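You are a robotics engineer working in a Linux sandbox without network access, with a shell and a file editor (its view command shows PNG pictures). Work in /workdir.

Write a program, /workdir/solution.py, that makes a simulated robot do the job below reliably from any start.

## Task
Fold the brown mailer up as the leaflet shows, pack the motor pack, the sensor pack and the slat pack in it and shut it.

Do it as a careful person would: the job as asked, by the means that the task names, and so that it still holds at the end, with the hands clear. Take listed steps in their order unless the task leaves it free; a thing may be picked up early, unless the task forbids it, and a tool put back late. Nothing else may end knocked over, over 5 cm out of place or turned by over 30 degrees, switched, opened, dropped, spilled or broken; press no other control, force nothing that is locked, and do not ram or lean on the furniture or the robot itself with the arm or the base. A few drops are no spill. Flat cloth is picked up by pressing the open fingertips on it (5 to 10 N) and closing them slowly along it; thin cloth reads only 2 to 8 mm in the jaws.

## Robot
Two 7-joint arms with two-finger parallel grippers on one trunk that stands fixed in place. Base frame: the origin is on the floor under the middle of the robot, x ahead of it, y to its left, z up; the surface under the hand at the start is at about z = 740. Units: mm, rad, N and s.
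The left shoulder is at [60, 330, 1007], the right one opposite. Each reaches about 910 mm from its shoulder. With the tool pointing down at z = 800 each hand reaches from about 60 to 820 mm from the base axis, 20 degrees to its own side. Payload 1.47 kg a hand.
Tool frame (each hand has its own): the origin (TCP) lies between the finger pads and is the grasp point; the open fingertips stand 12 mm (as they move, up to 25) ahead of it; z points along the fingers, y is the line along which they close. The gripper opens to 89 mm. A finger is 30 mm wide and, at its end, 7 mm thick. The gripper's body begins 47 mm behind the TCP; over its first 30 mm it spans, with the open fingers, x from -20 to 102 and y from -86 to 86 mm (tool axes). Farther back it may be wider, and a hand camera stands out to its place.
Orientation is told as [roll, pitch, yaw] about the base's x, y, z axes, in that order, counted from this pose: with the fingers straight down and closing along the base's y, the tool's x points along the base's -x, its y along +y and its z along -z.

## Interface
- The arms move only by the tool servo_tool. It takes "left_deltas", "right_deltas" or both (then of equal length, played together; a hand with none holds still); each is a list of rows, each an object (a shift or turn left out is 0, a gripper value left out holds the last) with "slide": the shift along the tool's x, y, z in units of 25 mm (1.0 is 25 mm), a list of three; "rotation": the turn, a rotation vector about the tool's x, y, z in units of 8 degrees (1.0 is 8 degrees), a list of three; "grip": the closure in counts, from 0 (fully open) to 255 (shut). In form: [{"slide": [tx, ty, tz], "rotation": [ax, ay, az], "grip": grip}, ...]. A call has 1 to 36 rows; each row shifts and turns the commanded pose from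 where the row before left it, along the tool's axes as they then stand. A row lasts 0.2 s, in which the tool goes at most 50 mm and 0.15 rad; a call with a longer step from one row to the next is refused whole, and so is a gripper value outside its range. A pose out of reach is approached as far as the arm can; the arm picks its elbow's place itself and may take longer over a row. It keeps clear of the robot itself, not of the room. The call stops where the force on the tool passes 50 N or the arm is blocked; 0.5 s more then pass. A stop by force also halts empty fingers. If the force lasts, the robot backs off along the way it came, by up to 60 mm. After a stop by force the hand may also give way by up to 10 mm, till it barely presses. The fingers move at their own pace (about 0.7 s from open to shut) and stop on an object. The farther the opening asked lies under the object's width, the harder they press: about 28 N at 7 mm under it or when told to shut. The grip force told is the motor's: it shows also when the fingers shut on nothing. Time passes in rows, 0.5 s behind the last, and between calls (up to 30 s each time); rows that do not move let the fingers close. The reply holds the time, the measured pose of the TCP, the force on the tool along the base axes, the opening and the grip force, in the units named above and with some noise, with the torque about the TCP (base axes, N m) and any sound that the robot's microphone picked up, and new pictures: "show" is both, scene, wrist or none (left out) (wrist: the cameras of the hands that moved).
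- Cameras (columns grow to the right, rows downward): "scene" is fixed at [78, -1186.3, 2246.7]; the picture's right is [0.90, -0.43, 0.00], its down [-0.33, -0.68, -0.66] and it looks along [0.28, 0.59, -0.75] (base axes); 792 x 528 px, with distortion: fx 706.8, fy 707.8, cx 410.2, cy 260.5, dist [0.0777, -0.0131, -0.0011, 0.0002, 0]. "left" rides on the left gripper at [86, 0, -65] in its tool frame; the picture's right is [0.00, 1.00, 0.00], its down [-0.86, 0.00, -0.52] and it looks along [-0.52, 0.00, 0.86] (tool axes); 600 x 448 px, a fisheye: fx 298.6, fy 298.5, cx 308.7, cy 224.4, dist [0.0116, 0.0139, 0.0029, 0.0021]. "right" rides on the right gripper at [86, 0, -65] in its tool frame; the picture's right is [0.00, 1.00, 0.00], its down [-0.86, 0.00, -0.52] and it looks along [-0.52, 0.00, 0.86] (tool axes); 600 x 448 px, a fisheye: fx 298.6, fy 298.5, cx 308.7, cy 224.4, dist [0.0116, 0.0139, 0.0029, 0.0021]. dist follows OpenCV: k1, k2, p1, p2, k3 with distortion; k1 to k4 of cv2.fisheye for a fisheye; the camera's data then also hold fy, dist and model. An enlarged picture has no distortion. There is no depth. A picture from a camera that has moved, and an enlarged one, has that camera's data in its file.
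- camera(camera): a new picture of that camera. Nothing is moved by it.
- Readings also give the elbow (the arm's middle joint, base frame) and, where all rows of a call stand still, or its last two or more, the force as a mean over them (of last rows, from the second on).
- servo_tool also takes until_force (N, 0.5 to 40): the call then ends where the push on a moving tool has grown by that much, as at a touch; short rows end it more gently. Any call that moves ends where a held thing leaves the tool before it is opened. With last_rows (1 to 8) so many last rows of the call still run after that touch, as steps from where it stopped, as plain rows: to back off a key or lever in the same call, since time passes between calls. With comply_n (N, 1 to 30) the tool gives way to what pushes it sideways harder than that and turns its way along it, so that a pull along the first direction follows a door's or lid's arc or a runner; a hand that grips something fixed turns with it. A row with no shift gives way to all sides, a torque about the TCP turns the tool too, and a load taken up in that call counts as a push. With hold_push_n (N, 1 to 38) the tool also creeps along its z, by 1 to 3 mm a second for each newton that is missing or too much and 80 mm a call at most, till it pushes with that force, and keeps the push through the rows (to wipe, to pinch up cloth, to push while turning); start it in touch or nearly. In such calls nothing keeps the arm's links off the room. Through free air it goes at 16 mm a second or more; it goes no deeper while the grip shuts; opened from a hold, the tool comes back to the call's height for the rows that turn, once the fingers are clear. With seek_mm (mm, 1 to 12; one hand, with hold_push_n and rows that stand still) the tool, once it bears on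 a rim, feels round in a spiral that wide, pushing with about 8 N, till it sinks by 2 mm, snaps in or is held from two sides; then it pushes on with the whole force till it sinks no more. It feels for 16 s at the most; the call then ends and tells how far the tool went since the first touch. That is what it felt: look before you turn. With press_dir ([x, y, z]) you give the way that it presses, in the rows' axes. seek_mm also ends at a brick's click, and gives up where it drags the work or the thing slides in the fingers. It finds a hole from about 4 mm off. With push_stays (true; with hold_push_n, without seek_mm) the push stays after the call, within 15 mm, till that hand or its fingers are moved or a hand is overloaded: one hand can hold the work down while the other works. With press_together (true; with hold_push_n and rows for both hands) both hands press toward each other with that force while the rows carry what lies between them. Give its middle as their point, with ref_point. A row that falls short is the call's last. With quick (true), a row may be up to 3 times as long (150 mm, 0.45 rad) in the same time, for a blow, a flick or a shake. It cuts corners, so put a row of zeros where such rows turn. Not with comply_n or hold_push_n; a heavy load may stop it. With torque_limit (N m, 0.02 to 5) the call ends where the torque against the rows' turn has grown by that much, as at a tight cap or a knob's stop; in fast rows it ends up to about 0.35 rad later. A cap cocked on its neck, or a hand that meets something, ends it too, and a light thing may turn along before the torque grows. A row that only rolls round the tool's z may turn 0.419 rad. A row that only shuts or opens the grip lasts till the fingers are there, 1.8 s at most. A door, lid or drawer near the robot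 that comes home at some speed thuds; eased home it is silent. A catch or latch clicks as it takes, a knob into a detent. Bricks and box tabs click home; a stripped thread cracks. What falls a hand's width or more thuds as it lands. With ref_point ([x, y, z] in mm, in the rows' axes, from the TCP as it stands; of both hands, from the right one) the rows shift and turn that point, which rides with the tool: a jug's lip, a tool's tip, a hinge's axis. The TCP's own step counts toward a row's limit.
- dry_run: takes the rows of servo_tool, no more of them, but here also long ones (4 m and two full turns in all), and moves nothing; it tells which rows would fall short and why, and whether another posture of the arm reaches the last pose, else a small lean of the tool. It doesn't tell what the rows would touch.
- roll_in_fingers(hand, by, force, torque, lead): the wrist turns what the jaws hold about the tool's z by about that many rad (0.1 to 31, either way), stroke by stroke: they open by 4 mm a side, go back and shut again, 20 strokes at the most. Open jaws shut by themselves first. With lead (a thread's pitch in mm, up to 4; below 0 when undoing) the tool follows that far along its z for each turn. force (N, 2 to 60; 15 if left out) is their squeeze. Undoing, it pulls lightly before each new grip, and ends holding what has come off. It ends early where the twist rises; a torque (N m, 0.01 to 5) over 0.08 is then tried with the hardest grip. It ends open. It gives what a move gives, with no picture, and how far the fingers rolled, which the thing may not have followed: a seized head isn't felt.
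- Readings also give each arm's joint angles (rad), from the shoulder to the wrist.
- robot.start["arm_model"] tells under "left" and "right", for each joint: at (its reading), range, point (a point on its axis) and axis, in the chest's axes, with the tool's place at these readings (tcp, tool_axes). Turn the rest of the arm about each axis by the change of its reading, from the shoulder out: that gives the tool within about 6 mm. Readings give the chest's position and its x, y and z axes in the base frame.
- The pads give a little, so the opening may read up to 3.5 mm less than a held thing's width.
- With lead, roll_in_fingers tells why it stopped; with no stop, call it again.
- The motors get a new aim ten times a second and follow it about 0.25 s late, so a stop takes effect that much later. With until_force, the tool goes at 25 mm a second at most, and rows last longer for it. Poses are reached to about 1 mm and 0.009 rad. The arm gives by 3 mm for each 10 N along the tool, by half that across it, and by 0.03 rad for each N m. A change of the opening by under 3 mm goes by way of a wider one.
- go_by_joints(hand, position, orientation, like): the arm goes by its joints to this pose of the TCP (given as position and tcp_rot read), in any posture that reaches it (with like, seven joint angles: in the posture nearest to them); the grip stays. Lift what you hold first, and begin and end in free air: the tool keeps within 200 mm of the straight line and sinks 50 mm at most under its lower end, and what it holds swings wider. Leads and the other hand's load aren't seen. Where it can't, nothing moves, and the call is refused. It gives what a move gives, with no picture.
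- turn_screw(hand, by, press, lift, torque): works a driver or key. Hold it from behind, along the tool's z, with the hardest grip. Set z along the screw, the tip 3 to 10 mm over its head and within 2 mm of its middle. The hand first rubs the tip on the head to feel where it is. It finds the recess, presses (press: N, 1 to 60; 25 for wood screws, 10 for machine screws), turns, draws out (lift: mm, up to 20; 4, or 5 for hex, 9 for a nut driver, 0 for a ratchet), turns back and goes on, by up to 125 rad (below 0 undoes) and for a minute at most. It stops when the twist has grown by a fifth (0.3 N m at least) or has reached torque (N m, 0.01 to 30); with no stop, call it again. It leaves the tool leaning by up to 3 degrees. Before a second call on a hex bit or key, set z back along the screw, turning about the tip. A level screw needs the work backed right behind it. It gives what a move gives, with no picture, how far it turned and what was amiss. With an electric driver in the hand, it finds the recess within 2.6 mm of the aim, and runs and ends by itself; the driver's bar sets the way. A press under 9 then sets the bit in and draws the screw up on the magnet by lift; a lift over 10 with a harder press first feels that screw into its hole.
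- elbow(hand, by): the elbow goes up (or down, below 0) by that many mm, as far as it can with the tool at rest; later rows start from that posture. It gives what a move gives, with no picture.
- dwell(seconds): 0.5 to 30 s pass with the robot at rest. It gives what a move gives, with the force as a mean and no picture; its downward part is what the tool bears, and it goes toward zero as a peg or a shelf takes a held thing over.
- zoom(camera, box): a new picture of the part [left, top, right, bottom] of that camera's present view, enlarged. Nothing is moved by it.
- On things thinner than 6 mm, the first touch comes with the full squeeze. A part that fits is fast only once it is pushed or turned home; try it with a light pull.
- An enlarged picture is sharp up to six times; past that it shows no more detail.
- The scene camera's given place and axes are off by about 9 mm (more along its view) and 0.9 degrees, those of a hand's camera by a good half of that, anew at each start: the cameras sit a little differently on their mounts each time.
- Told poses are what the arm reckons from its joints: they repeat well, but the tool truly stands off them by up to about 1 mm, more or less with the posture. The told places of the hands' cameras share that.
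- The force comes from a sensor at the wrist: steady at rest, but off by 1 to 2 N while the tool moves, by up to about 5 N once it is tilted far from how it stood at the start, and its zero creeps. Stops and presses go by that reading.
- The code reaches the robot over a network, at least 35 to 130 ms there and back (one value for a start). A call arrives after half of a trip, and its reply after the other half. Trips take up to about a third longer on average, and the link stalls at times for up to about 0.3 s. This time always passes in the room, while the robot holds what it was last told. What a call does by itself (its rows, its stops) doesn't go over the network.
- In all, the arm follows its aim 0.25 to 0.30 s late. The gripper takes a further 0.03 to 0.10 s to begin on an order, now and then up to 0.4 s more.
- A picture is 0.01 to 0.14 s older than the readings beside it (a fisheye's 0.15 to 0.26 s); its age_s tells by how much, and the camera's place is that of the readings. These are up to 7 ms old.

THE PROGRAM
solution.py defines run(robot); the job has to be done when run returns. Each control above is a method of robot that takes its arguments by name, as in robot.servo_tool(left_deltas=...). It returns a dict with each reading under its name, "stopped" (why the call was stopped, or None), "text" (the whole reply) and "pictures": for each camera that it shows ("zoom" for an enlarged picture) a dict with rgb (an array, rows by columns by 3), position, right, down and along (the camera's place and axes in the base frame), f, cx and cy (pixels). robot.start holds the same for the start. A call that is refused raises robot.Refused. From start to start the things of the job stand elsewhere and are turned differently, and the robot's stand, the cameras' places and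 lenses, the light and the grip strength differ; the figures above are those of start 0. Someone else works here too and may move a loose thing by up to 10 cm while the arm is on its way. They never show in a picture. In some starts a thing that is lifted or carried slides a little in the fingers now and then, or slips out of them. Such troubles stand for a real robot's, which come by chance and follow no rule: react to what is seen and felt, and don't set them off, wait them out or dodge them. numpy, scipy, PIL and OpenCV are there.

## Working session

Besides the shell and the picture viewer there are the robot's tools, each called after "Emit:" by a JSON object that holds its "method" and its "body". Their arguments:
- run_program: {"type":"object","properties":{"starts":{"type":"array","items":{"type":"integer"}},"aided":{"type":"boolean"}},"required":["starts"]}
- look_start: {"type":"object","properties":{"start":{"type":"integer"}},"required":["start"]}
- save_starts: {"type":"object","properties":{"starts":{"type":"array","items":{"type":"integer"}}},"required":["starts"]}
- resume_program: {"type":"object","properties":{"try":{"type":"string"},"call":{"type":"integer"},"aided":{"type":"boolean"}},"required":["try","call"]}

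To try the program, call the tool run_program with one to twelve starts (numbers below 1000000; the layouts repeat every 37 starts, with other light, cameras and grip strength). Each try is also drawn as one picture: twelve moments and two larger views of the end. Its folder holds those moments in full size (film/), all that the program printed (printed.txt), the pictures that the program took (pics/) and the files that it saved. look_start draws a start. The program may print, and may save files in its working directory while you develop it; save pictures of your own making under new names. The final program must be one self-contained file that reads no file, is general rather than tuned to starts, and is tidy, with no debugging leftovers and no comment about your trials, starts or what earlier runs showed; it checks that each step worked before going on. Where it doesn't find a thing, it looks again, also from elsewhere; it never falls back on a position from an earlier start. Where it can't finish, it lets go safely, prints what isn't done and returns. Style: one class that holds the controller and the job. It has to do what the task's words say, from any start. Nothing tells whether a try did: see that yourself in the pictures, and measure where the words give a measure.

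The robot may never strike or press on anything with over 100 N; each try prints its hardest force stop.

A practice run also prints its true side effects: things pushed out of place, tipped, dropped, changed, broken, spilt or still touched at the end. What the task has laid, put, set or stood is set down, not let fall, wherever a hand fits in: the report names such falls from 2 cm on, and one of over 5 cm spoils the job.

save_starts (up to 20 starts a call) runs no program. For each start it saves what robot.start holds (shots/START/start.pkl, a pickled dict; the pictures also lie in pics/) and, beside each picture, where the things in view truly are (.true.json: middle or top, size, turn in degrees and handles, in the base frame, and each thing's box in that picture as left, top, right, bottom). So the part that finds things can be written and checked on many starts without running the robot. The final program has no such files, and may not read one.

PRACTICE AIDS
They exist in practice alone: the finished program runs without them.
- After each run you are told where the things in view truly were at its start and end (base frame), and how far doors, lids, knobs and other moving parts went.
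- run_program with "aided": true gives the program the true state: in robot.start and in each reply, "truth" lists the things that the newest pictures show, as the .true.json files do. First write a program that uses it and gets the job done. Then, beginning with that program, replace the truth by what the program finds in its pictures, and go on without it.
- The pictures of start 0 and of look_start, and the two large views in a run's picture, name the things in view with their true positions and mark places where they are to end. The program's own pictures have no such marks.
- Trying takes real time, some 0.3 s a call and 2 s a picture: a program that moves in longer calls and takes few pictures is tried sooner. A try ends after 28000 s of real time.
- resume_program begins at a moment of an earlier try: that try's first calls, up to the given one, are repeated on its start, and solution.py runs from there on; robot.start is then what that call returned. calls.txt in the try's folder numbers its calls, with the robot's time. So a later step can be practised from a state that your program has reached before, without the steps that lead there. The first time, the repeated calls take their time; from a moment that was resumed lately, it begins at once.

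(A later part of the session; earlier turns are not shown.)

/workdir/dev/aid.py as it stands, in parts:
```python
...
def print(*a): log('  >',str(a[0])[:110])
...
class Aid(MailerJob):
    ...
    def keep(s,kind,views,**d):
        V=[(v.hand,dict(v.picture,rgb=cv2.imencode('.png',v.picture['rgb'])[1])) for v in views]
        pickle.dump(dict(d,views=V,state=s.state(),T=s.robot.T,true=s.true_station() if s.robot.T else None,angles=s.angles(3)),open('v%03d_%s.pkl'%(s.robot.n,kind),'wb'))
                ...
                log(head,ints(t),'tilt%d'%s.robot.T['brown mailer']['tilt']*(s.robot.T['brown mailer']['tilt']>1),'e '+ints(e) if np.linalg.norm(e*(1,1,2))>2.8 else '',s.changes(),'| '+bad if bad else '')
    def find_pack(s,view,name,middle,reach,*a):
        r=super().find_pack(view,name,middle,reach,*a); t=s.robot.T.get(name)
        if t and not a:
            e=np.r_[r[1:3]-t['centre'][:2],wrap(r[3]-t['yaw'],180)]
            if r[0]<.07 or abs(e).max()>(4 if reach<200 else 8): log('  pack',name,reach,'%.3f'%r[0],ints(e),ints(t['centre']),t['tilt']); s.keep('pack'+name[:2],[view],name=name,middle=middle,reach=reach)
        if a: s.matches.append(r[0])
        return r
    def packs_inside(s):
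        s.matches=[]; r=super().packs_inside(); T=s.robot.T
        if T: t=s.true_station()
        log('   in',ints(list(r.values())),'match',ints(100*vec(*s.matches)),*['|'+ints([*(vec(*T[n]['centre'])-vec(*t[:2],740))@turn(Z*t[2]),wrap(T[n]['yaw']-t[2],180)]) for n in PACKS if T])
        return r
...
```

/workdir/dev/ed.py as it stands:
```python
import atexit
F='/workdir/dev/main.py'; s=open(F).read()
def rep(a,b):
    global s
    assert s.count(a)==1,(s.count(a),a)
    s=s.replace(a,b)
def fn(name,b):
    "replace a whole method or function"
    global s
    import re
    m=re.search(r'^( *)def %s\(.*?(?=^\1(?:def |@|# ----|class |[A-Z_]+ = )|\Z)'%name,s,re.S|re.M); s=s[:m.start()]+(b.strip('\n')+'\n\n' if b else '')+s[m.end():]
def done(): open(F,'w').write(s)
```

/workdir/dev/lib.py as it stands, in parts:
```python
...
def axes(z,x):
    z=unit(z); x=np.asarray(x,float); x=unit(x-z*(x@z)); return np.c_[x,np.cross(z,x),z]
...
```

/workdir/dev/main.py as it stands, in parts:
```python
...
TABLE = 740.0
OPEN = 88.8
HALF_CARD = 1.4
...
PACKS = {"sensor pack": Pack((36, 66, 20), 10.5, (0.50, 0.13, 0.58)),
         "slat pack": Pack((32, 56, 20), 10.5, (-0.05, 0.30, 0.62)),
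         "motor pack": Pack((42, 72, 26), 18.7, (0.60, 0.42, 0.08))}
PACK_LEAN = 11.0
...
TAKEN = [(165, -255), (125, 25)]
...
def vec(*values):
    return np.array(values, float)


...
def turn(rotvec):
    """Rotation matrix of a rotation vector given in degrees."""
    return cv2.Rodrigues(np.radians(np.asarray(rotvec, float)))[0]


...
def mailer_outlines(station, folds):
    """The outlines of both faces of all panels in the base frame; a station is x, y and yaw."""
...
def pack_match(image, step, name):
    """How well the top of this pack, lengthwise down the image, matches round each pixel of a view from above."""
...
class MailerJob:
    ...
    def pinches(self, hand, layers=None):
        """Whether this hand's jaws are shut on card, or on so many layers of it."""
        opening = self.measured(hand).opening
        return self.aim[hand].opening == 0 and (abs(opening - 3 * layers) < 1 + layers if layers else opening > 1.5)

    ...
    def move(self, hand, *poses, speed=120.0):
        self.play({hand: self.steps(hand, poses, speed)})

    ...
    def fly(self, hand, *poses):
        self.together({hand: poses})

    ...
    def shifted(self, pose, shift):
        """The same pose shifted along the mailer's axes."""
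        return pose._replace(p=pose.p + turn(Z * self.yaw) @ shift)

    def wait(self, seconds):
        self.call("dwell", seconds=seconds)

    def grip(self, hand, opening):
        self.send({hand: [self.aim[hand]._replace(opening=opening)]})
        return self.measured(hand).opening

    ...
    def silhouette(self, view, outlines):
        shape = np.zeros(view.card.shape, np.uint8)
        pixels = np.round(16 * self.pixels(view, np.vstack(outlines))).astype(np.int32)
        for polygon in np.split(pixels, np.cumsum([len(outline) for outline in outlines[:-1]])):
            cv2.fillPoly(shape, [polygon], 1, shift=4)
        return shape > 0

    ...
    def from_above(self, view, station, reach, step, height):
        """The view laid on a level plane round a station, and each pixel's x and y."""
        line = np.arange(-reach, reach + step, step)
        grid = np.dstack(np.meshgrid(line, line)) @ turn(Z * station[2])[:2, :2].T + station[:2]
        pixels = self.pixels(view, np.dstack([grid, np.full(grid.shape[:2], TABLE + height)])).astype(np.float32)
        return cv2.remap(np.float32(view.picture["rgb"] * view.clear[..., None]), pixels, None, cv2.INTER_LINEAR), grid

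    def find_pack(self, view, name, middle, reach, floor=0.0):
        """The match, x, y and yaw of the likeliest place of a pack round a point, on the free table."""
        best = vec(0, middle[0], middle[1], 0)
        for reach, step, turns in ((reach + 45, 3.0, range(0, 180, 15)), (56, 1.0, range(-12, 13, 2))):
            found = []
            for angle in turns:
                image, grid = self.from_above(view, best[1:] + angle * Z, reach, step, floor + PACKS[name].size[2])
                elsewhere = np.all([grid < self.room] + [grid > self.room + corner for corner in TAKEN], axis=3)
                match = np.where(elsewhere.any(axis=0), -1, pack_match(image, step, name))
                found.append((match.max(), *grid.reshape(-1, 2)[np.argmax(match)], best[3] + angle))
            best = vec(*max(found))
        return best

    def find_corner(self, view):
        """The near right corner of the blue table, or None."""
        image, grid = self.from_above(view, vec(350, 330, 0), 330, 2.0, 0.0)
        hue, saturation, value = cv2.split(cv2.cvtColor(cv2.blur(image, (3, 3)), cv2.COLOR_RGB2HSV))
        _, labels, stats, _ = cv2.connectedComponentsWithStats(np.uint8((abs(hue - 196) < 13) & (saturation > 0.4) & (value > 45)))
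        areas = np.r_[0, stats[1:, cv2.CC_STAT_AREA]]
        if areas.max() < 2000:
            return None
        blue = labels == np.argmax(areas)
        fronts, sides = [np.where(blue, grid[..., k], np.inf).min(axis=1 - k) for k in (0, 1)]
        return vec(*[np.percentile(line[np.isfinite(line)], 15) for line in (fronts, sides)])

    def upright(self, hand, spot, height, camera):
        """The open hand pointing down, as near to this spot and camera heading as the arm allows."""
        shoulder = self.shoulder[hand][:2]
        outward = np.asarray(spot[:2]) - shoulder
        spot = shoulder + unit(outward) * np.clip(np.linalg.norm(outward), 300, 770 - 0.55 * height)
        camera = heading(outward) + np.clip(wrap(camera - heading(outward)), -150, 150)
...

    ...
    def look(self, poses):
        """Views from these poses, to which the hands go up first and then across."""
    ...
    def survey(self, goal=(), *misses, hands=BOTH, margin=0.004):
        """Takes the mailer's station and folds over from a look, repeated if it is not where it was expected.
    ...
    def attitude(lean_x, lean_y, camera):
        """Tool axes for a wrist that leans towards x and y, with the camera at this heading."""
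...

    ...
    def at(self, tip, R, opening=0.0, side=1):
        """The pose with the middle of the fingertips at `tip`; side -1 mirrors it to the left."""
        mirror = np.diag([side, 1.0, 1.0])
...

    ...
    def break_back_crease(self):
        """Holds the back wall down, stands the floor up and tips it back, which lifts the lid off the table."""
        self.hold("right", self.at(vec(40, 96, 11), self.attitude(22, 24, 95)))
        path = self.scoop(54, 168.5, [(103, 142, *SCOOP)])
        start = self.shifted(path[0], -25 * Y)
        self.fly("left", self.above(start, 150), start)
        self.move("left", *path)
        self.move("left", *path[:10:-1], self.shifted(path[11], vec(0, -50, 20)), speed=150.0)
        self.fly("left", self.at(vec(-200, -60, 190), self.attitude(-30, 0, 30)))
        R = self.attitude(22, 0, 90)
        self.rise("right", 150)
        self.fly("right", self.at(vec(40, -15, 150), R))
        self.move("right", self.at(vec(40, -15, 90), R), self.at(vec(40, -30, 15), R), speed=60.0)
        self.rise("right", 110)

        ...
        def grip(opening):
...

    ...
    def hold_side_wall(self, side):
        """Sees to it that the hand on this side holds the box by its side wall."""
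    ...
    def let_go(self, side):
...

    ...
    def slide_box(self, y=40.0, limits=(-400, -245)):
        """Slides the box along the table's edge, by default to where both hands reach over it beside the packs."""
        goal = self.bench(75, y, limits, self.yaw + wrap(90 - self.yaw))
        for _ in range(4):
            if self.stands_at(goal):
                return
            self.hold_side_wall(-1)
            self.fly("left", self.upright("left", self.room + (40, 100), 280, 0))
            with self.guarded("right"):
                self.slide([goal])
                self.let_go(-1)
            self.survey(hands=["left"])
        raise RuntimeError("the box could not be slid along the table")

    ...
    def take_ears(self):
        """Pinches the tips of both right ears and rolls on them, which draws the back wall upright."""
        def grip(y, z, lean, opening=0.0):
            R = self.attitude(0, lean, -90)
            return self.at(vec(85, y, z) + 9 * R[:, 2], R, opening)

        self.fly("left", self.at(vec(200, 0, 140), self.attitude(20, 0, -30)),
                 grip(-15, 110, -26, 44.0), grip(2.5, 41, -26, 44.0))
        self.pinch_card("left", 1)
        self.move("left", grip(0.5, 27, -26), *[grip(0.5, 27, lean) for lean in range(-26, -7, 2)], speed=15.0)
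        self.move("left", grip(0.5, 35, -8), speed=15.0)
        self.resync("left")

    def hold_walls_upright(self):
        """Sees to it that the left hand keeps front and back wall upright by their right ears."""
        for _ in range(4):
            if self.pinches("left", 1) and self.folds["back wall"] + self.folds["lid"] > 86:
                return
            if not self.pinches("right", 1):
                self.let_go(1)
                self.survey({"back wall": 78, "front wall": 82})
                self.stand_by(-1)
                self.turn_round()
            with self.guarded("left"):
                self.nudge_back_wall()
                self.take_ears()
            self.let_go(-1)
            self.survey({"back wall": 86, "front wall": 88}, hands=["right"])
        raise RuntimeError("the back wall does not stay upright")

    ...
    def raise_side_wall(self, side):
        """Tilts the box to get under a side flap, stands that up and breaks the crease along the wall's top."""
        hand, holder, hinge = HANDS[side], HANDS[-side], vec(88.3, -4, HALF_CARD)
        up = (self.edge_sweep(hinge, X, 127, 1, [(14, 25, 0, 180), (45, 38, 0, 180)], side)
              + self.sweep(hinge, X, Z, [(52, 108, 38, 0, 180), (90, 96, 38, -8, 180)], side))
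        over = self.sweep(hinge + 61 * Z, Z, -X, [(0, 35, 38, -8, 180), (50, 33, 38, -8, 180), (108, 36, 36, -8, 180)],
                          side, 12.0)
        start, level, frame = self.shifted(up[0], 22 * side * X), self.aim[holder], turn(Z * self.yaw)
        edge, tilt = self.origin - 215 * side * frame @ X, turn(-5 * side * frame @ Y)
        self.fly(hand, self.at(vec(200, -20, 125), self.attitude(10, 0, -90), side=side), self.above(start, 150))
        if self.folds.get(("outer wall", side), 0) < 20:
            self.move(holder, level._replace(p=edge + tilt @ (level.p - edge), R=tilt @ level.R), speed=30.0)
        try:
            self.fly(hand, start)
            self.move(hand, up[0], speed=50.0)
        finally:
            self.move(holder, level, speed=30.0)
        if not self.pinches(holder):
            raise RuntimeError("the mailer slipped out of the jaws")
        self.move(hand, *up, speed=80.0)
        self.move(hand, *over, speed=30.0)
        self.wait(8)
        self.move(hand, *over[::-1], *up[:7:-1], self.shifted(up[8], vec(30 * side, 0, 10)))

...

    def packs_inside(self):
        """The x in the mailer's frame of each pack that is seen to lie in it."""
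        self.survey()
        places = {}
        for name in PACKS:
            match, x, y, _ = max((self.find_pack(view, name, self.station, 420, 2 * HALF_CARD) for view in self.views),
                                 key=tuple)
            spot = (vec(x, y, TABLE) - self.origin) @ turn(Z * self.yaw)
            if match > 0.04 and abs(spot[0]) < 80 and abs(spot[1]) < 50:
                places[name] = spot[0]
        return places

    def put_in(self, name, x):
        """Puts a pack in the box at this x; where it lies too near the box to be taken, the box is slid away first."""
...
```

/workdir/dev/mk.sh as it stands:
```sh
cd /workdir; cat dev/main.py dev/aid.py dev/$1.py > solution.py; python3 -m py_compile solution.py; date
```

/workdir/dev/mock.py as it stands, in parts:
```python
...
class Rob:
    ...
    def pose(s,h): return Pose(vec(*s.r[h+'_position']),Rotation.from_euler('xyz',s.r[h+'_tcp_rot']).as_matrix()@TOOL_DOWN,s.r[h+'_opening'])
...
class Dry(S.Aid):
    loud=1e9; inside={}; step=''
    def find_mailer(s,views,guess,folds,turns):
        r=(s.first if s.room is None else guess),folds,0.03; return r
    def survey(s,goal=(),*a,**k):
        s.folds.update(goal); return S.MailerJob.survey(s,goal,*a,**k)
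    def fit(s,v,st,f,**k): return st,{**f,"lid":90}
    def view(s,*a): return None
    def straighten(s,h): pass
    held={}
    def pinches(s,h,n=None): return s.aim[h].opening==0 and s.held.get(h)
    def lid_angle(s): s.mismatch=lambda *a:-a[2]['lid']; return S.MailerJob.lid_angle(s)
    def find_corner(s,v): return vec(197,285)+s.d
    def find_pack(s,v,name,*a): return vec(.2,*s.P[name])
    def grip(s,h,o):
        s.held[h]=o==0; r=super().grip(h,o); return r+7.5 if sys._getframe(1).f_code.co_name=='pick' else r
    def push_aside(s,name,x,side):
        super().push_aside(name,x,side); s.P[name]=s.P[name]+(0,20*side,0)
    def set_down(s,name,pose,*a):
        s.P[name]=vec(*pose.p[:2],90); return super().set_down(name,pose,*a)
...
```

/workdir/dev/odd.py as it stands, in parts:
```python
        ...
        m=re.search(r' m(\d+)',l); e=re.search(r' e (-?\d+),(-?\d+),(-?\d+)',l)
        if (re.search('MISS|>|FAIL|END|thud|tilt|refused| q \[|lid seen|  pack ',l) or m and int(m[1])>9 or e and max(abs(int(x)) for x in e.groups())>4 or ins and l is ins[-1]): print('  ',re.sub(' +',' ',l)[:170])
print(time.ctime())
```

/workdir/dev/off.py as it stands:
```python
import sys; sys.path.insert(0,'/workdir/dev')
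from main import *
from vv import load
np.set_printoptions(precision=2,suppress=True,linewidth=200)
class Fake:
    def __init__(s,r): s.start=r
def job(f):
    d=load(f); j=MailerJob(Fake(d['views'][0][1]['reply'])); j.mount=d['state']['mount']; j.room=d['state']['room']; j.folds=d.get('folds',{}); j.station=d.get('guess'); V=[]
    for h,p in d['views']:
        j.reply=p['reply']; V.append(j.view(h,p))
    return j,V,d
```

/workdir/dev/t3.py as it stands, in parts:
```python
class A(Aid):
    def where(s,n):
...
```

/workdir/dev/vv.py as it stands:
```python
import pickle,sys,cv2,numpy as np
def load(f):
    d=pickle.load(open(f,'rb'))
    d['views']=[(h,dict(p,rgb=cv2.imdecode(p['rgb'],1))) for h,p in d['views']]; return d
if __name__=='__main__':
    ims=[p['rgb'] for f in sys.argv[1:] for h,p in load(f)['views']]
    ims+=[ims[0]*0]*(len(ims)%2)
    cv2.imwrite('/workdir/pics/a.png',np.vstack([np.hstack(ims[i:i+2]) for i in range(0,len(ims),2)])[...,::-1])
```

View /workdir/pics/a.png

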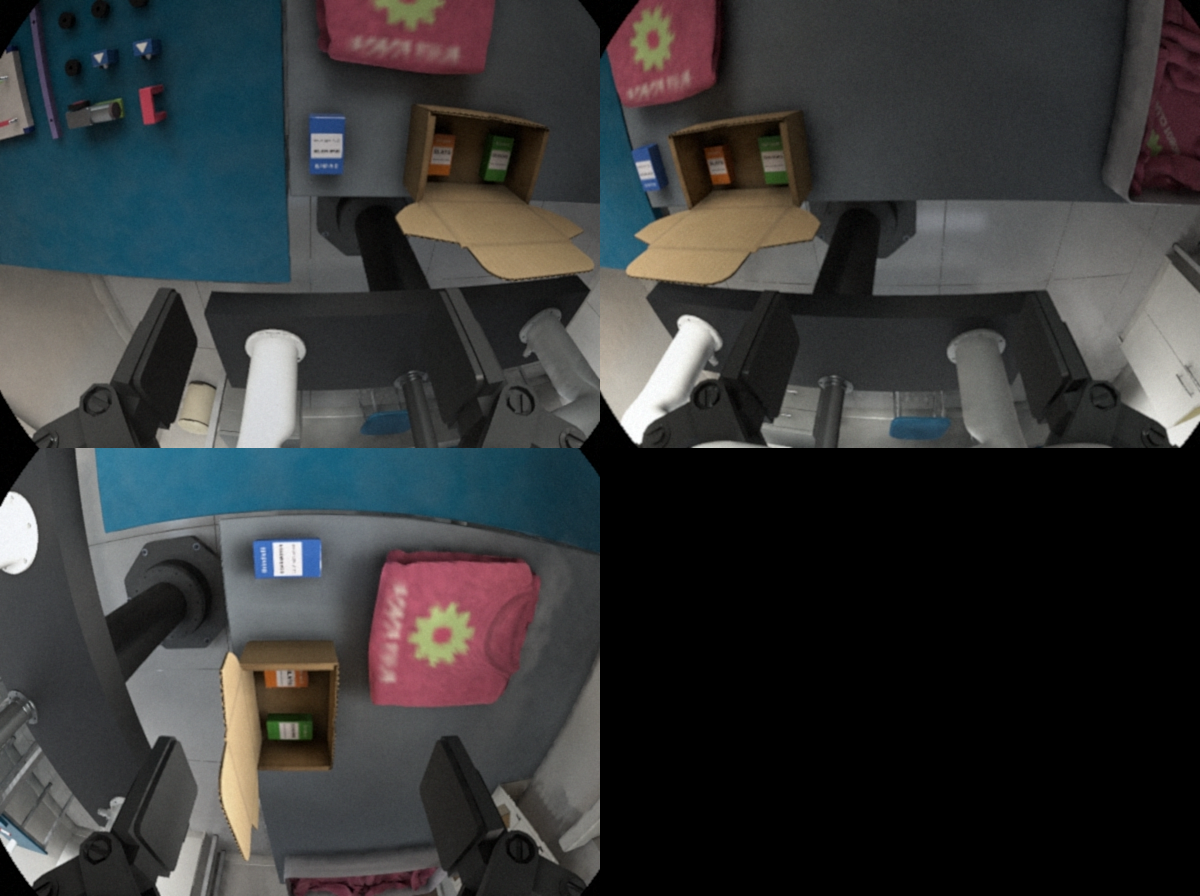

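```bash
cd /workdir/dev
python3 - <<'E'
from ed import *
rep('vec(40, 96, 11), self.attitude(22, 24, 95)','vec(40, 91, 12), self.attitude(22, 27, 95.5)')
rep('(90, 96, 38, -8, 180)], side))','(90, 89, 38, -8, 180)], side))')
rep('[(0, 35, 38, -8, 180), (50, 33, 38, -8, 180),','[(0, 28, 38, -8, 180), (50, 29, 38, -8, 180),')
rep('''range(-26, -7, 2)], speed=15.0)
        self.move("left", grip(0.5, 35, -8), speed=15.0)''','''range(-26, -10, 3)], speed=15.0)
        self.move("left", grip(0.5, 35, -11), speed=15.0)''')
rep('range(-26, -10, 3)','np.linspace(-26, -11, 9)')
rep('''    def wait(self, seconds):''','''    def swung(self, pose, point, rotvec):
        """The same pose turned round a point, about the mailer's axes."""
        R = turn(turn(Z * self.yaw) @ rotvec)
        return pose._replace(p=point + R @ (pose.p - point), R=R @ pose.R)

    def wait(self, seconds):''')
rep('''        start, level, frame = self.shifted(up[0], 22 * side * X), self.aim[holder], turn(Z * self.yaw)
        edge, tilt = self.origin - 215 * side * frame @ X, turn(-5 * side * frame @ Y)
''','''        start, level = self.shifted(up[0], 22 * side * X), self.aim[holder]
        far_edge = self.origin - 215 * side * turn(Z * self.yaw) @ X
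''')
rep('level._replace(p=edge + tilt @ (level.p - edge), R=tilt @ level.R)','self.swung(level, far_edge, -5 * side * Y)')
rep('''    def hold_walls_upright(self):''','''    def trim_back_wall(self):
        """Rolls on the ears till the lid is seen to stand upright: its wings must not lean into the side flaps' way."""
        for _ in range(3):
            self.survey({"back wall": 88, "front wall": 88}, hands=["right"])
            overhang = self.folds["back wall"] + self.folds["lid"] / 2 - 89.5
            if not (self.pinches("left", 1) and 1.4 < abs(overhang) < 6):
                return
            held = self.aim["left"]
            self.move("left", *[self.swung(held, held.p + 15 * held.R[:, 2], roll * X)
                                for roll in np.linspace(0, np.clip(2 * overhang, -5, 5), 4)])

    def hold_walls_upright(self):''')
rep('''            self.let_go(-1)
            self.survey({"back wall": 86, "front wall": 88}, hands=["right"])
''','''            self.let_go(-1)
            self.trim_back_wall()
''')
rep('''            self.hold_side_wall(-1)
            self.fly("left", self.upright("left", self.room + (40, 100), 280, 0))
''','''            self.look({"left": self.upright("left", self.room + (40, 100), 280, 0)})
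            self.hold_side_wall(-1)
''')
rep('self.look({"left": self.upright("left", self.room + (40, 100), 280, 0)})','self.fly("left", self.upright("left", self.room + (40, 100), 280, 0))')
fn('find_pack','''
    def find_pack(self, view, name, middle, reach, inside=False):
        """The match, x, y and yaw of the likeliest place of a pack round a point, in the box or on the free table."""
        best, top = vec(0, middle[0], middle[1], 0), PACKS[name].size[2] + 2 * HALF_CARD * inside
        box = np.uint8(self.silhouette(view, mailer_outlines(self.station, self.folds)) & bool(self.folds))
        for reach, step, turns in ((reach + 45, 3.0, range(0, 180, 15)), (56, 1.0, range(-12, 13, 2))):
            found = []
            for angle in turns:
                image, grid, pixels = self.from_above(view, best[1:] + angle * Z, reach, step, top)
                if inside:
                    elsewhere = np.any(abs((grid - self.station[:2]) @ turn(Z * self.yaw)[:2, :2]) > (68, 40), axis=2)
                else:
                    taken = np.all([grid < self.room] + [grid > self.room + corner for corner in TAKEN], axis=3)
                    elsewhere = taken.any(axis=0) | (cv2.remap(box, pixels, None, cv2.INTER_NEAREST) > 0)
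                match = np.where(elsewhere, -1, pack_match(image, step, name))
                found.append((match.max(), *grid.reshape(-1, 2)[np.argmax(match)], best[3] + angle))
            best = vec(*max(found))
        return best
''')
rep('''"""The view laid on a level plane round a station, and each pixel's x and y."""''','''"""The view laid on a level plane round a station, with each point's x and y and its pixel in the view."""''')
rep('''        return cv2.remap(np.float32(view.picture["rgb"] * view.clear[..., None]), pixels, None, cv2.INTER_LINEAR), grid
''','''        image = cv2.remap(np.float32(view.picture["rgb"] * view.clear[..., None]), pixels, None, cv2.INTER_LINEAR)
        return image, grid, pixels
''')
rep('image, grid = self.from_above(view, vec(350','image, grid, _ = self.from_above(view, vec(350')
fn('packs_inside','''
    def packs_inside(self):
        """The x in the mailer's frame of each pack that is seen to lie in it."""
        self.survey()
        self.fly("right", self.upright("right", self.origin - (0, 330, 0), 260, 0))
        view, = self.look({"left": self.at(vec(0, -30, 170), self.attitude(0, -PACK_LEAN, -90), OPEN)})
        places = {}
        for name in PACKS:
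            match, x, y, _ = self.find_pack(view, name, self.station, 80, inside=True)
            if match > 0.04:
                places[name] = ((vec(x, y, TABLE) - self.origin) @ turn(Z * self.yaw))[0]
        return places
''')
done()
E
python3 - <<'E'
import sys; sys.path.insert(0,'/workdir/dev')
from off import *
j,V,d=job('/workdir/runs/059_start390/v372_packs_inside.pkl'); j.station=vec(0,0,0)
for tip,att in (((0,-30,170),(0,-11,-90)),((90,-45,150),(0,0,180)),((80,-45,150),(0,0,160))):
    p=j.at(vec(*tip),j.attitude(*att),OPEN); print(p.p+p.R@(86,0,-65)-740*Z)
E
```

```text
[  -0.   -129.21  229.7 ]
[  4.   -45.   227.54]
[ -0.81 -15.59 227.54]
```

```bash
cd /workdir/dev && python3 - <<'E'
from ed import *
rep('''        self.fly("right", self.upright("right", self.origin - (0, 330, 0), 260, 0))
        view, = self.look({"left": self.at(vec(0, -30, 170), self.attitude(0, -PACK_LEAN, -90), OPEN)})
''','''        view, = self.look({"left": self.at(vec(0, 10, 180), self.attitude(0, 0, -90), OPEN)})
''')
done()
a=open('aid.py').read()
a=a.replace('def find_pack(s,view,name,middle,reach,*a):\n        r=super().find_pack(view,name,middle,reach,*a);','def find_pack(s,view,name,middle,reach,inside=False):\n        a=inside; s.last=view; r=super().find_pack(view,name,middle,reach,a);')
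a=a.replace("r=super().packs_inside(); T=s.robot.T","r=super().packs_inside(); T=s.robot.T; s.keep('inside',[s.last],guess=s.station,folds=dict(s.folds))")
open('aid.py','w').write(a)
a=open('odd.py').read().replace("re.search('MISS","re.search(r'MISS|trim"); open('odd.py','w').write(a)
a=open('mock.py').read().replace("name,*a): return vec(.2","name,*a,**k): return vec(.2*(not k or np.hypot(*(s.P[name]-s.station)[:2])<80)"); open('mock.py','w').write(a)
E
sh mk.sh t1; cd ..; for a in 0,-100,550,-250,-60 100,0,650,-200,100; do python3 dev/mock.py $a | tail -12 | cut -c1-200; done
```

```text
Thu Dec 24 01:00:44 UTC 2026
0,-100,550,-250,-60 536 s 225 calls
   steer left shirt -4.6 
   push_ears left shirt 2.3 
FAIL fill_box() 536.5 AttributeError("'Dry' object has no attribute 'last'") ['fill_box:1171', 'packs_inside:1408']

100,0,650,-200,100 561 s 232 calls
   steer left shirt -3.6 
   push_ears left shirt 7.4 
FAIL fill_box() 560.6 AttributeError("'Dry' object has no attribute 'last'") ['fill_box:1171', 'packs_inside:1408']
```

```bash
cd /workdir && sed -i 's/^    loud=1e9; inside/    last=None; keep=lambda *a,**k:0; loud=1e9; inside/' dev/mock.py && for a in 0,-100,550,-250,-60 100,0,650,-200,100; do python3 dev/mock.py $a | tail -12 | cut -c1-200; done; python3 - <<'E'
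import pickle,glob,numpy as np
for r in sorted(glob.glob('runs/05[359]_*')):
    last=None;o=[]
    for f in sorted(glob.glob(r+'/v*.pkl')):
        d=pickle.load(open(f,'rb')); t=d.get('T',{}).get('folded pink t-shirt')
        if not t: continue
        c=np.array([*t['centre'],t['yaw']]); 
        if c[2]>760: continue
        if last is not None and abs(c-last).max()>1: o.append((f.split('/v')[1][:-4],(c-last)[[0,1,3]].astype(int).tolist()))
        last=c
    if o: print(r[5:],(d['state']['room']-(357,285)).round(-1),*o)
E
```

```text
0,-100,550,-250,-60 813 s 353 calls
   steer left shirt -4.6 
   push_ears left shirt 2.3 
   hold_side_wall hands 18.0 
   push_wing left mailer -2.2 pad
   crease_lid hands 13.3 
   tuck_in hands 10.8 
   press_lid left mailer -1.7 pad

100,0,650,-200,100 837 s 360 calls
   steer left shirt -3.6 
   push_ears left shirt 7.4 
   hold_side_wall hands 18.0 
   push_wing left mailer -2.2 pad
   crease_lid hands 13.3 
   tuck_in hands 10.8 
   press_lid left mailer -1.7 pad

055_start373 [-0.  0.] ('082_lay_blank', [-1, 3, -3])
055_start376 [ -0. -40.] ('081_lay_blank', [-1, 4, -6])
055_start380 [-0.  0.] ('072_lay_blank', [0, 1, -2])
055_start386 [  -0. -100.] ('072_lay_blank', [5, 10, -10])
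059_start374 [ 50. -40.] ('072_lay_blank', [-1, 3, -6])
059_start382 [   0. -100.] ('058_lay_blank', [-1, 5, -8]) ('435_lidcheck', [6, 3, 1])
059_start386 [   0. -100.] ('072_lay_blank', [5, 10, -10])
059_start388 [ 60. -40.] ('072_lay_blank', [-1, 5, -8])
```

```bash
cd /workdir && wc -l dev/main.py
```

```text
1315 dev/main.py
```

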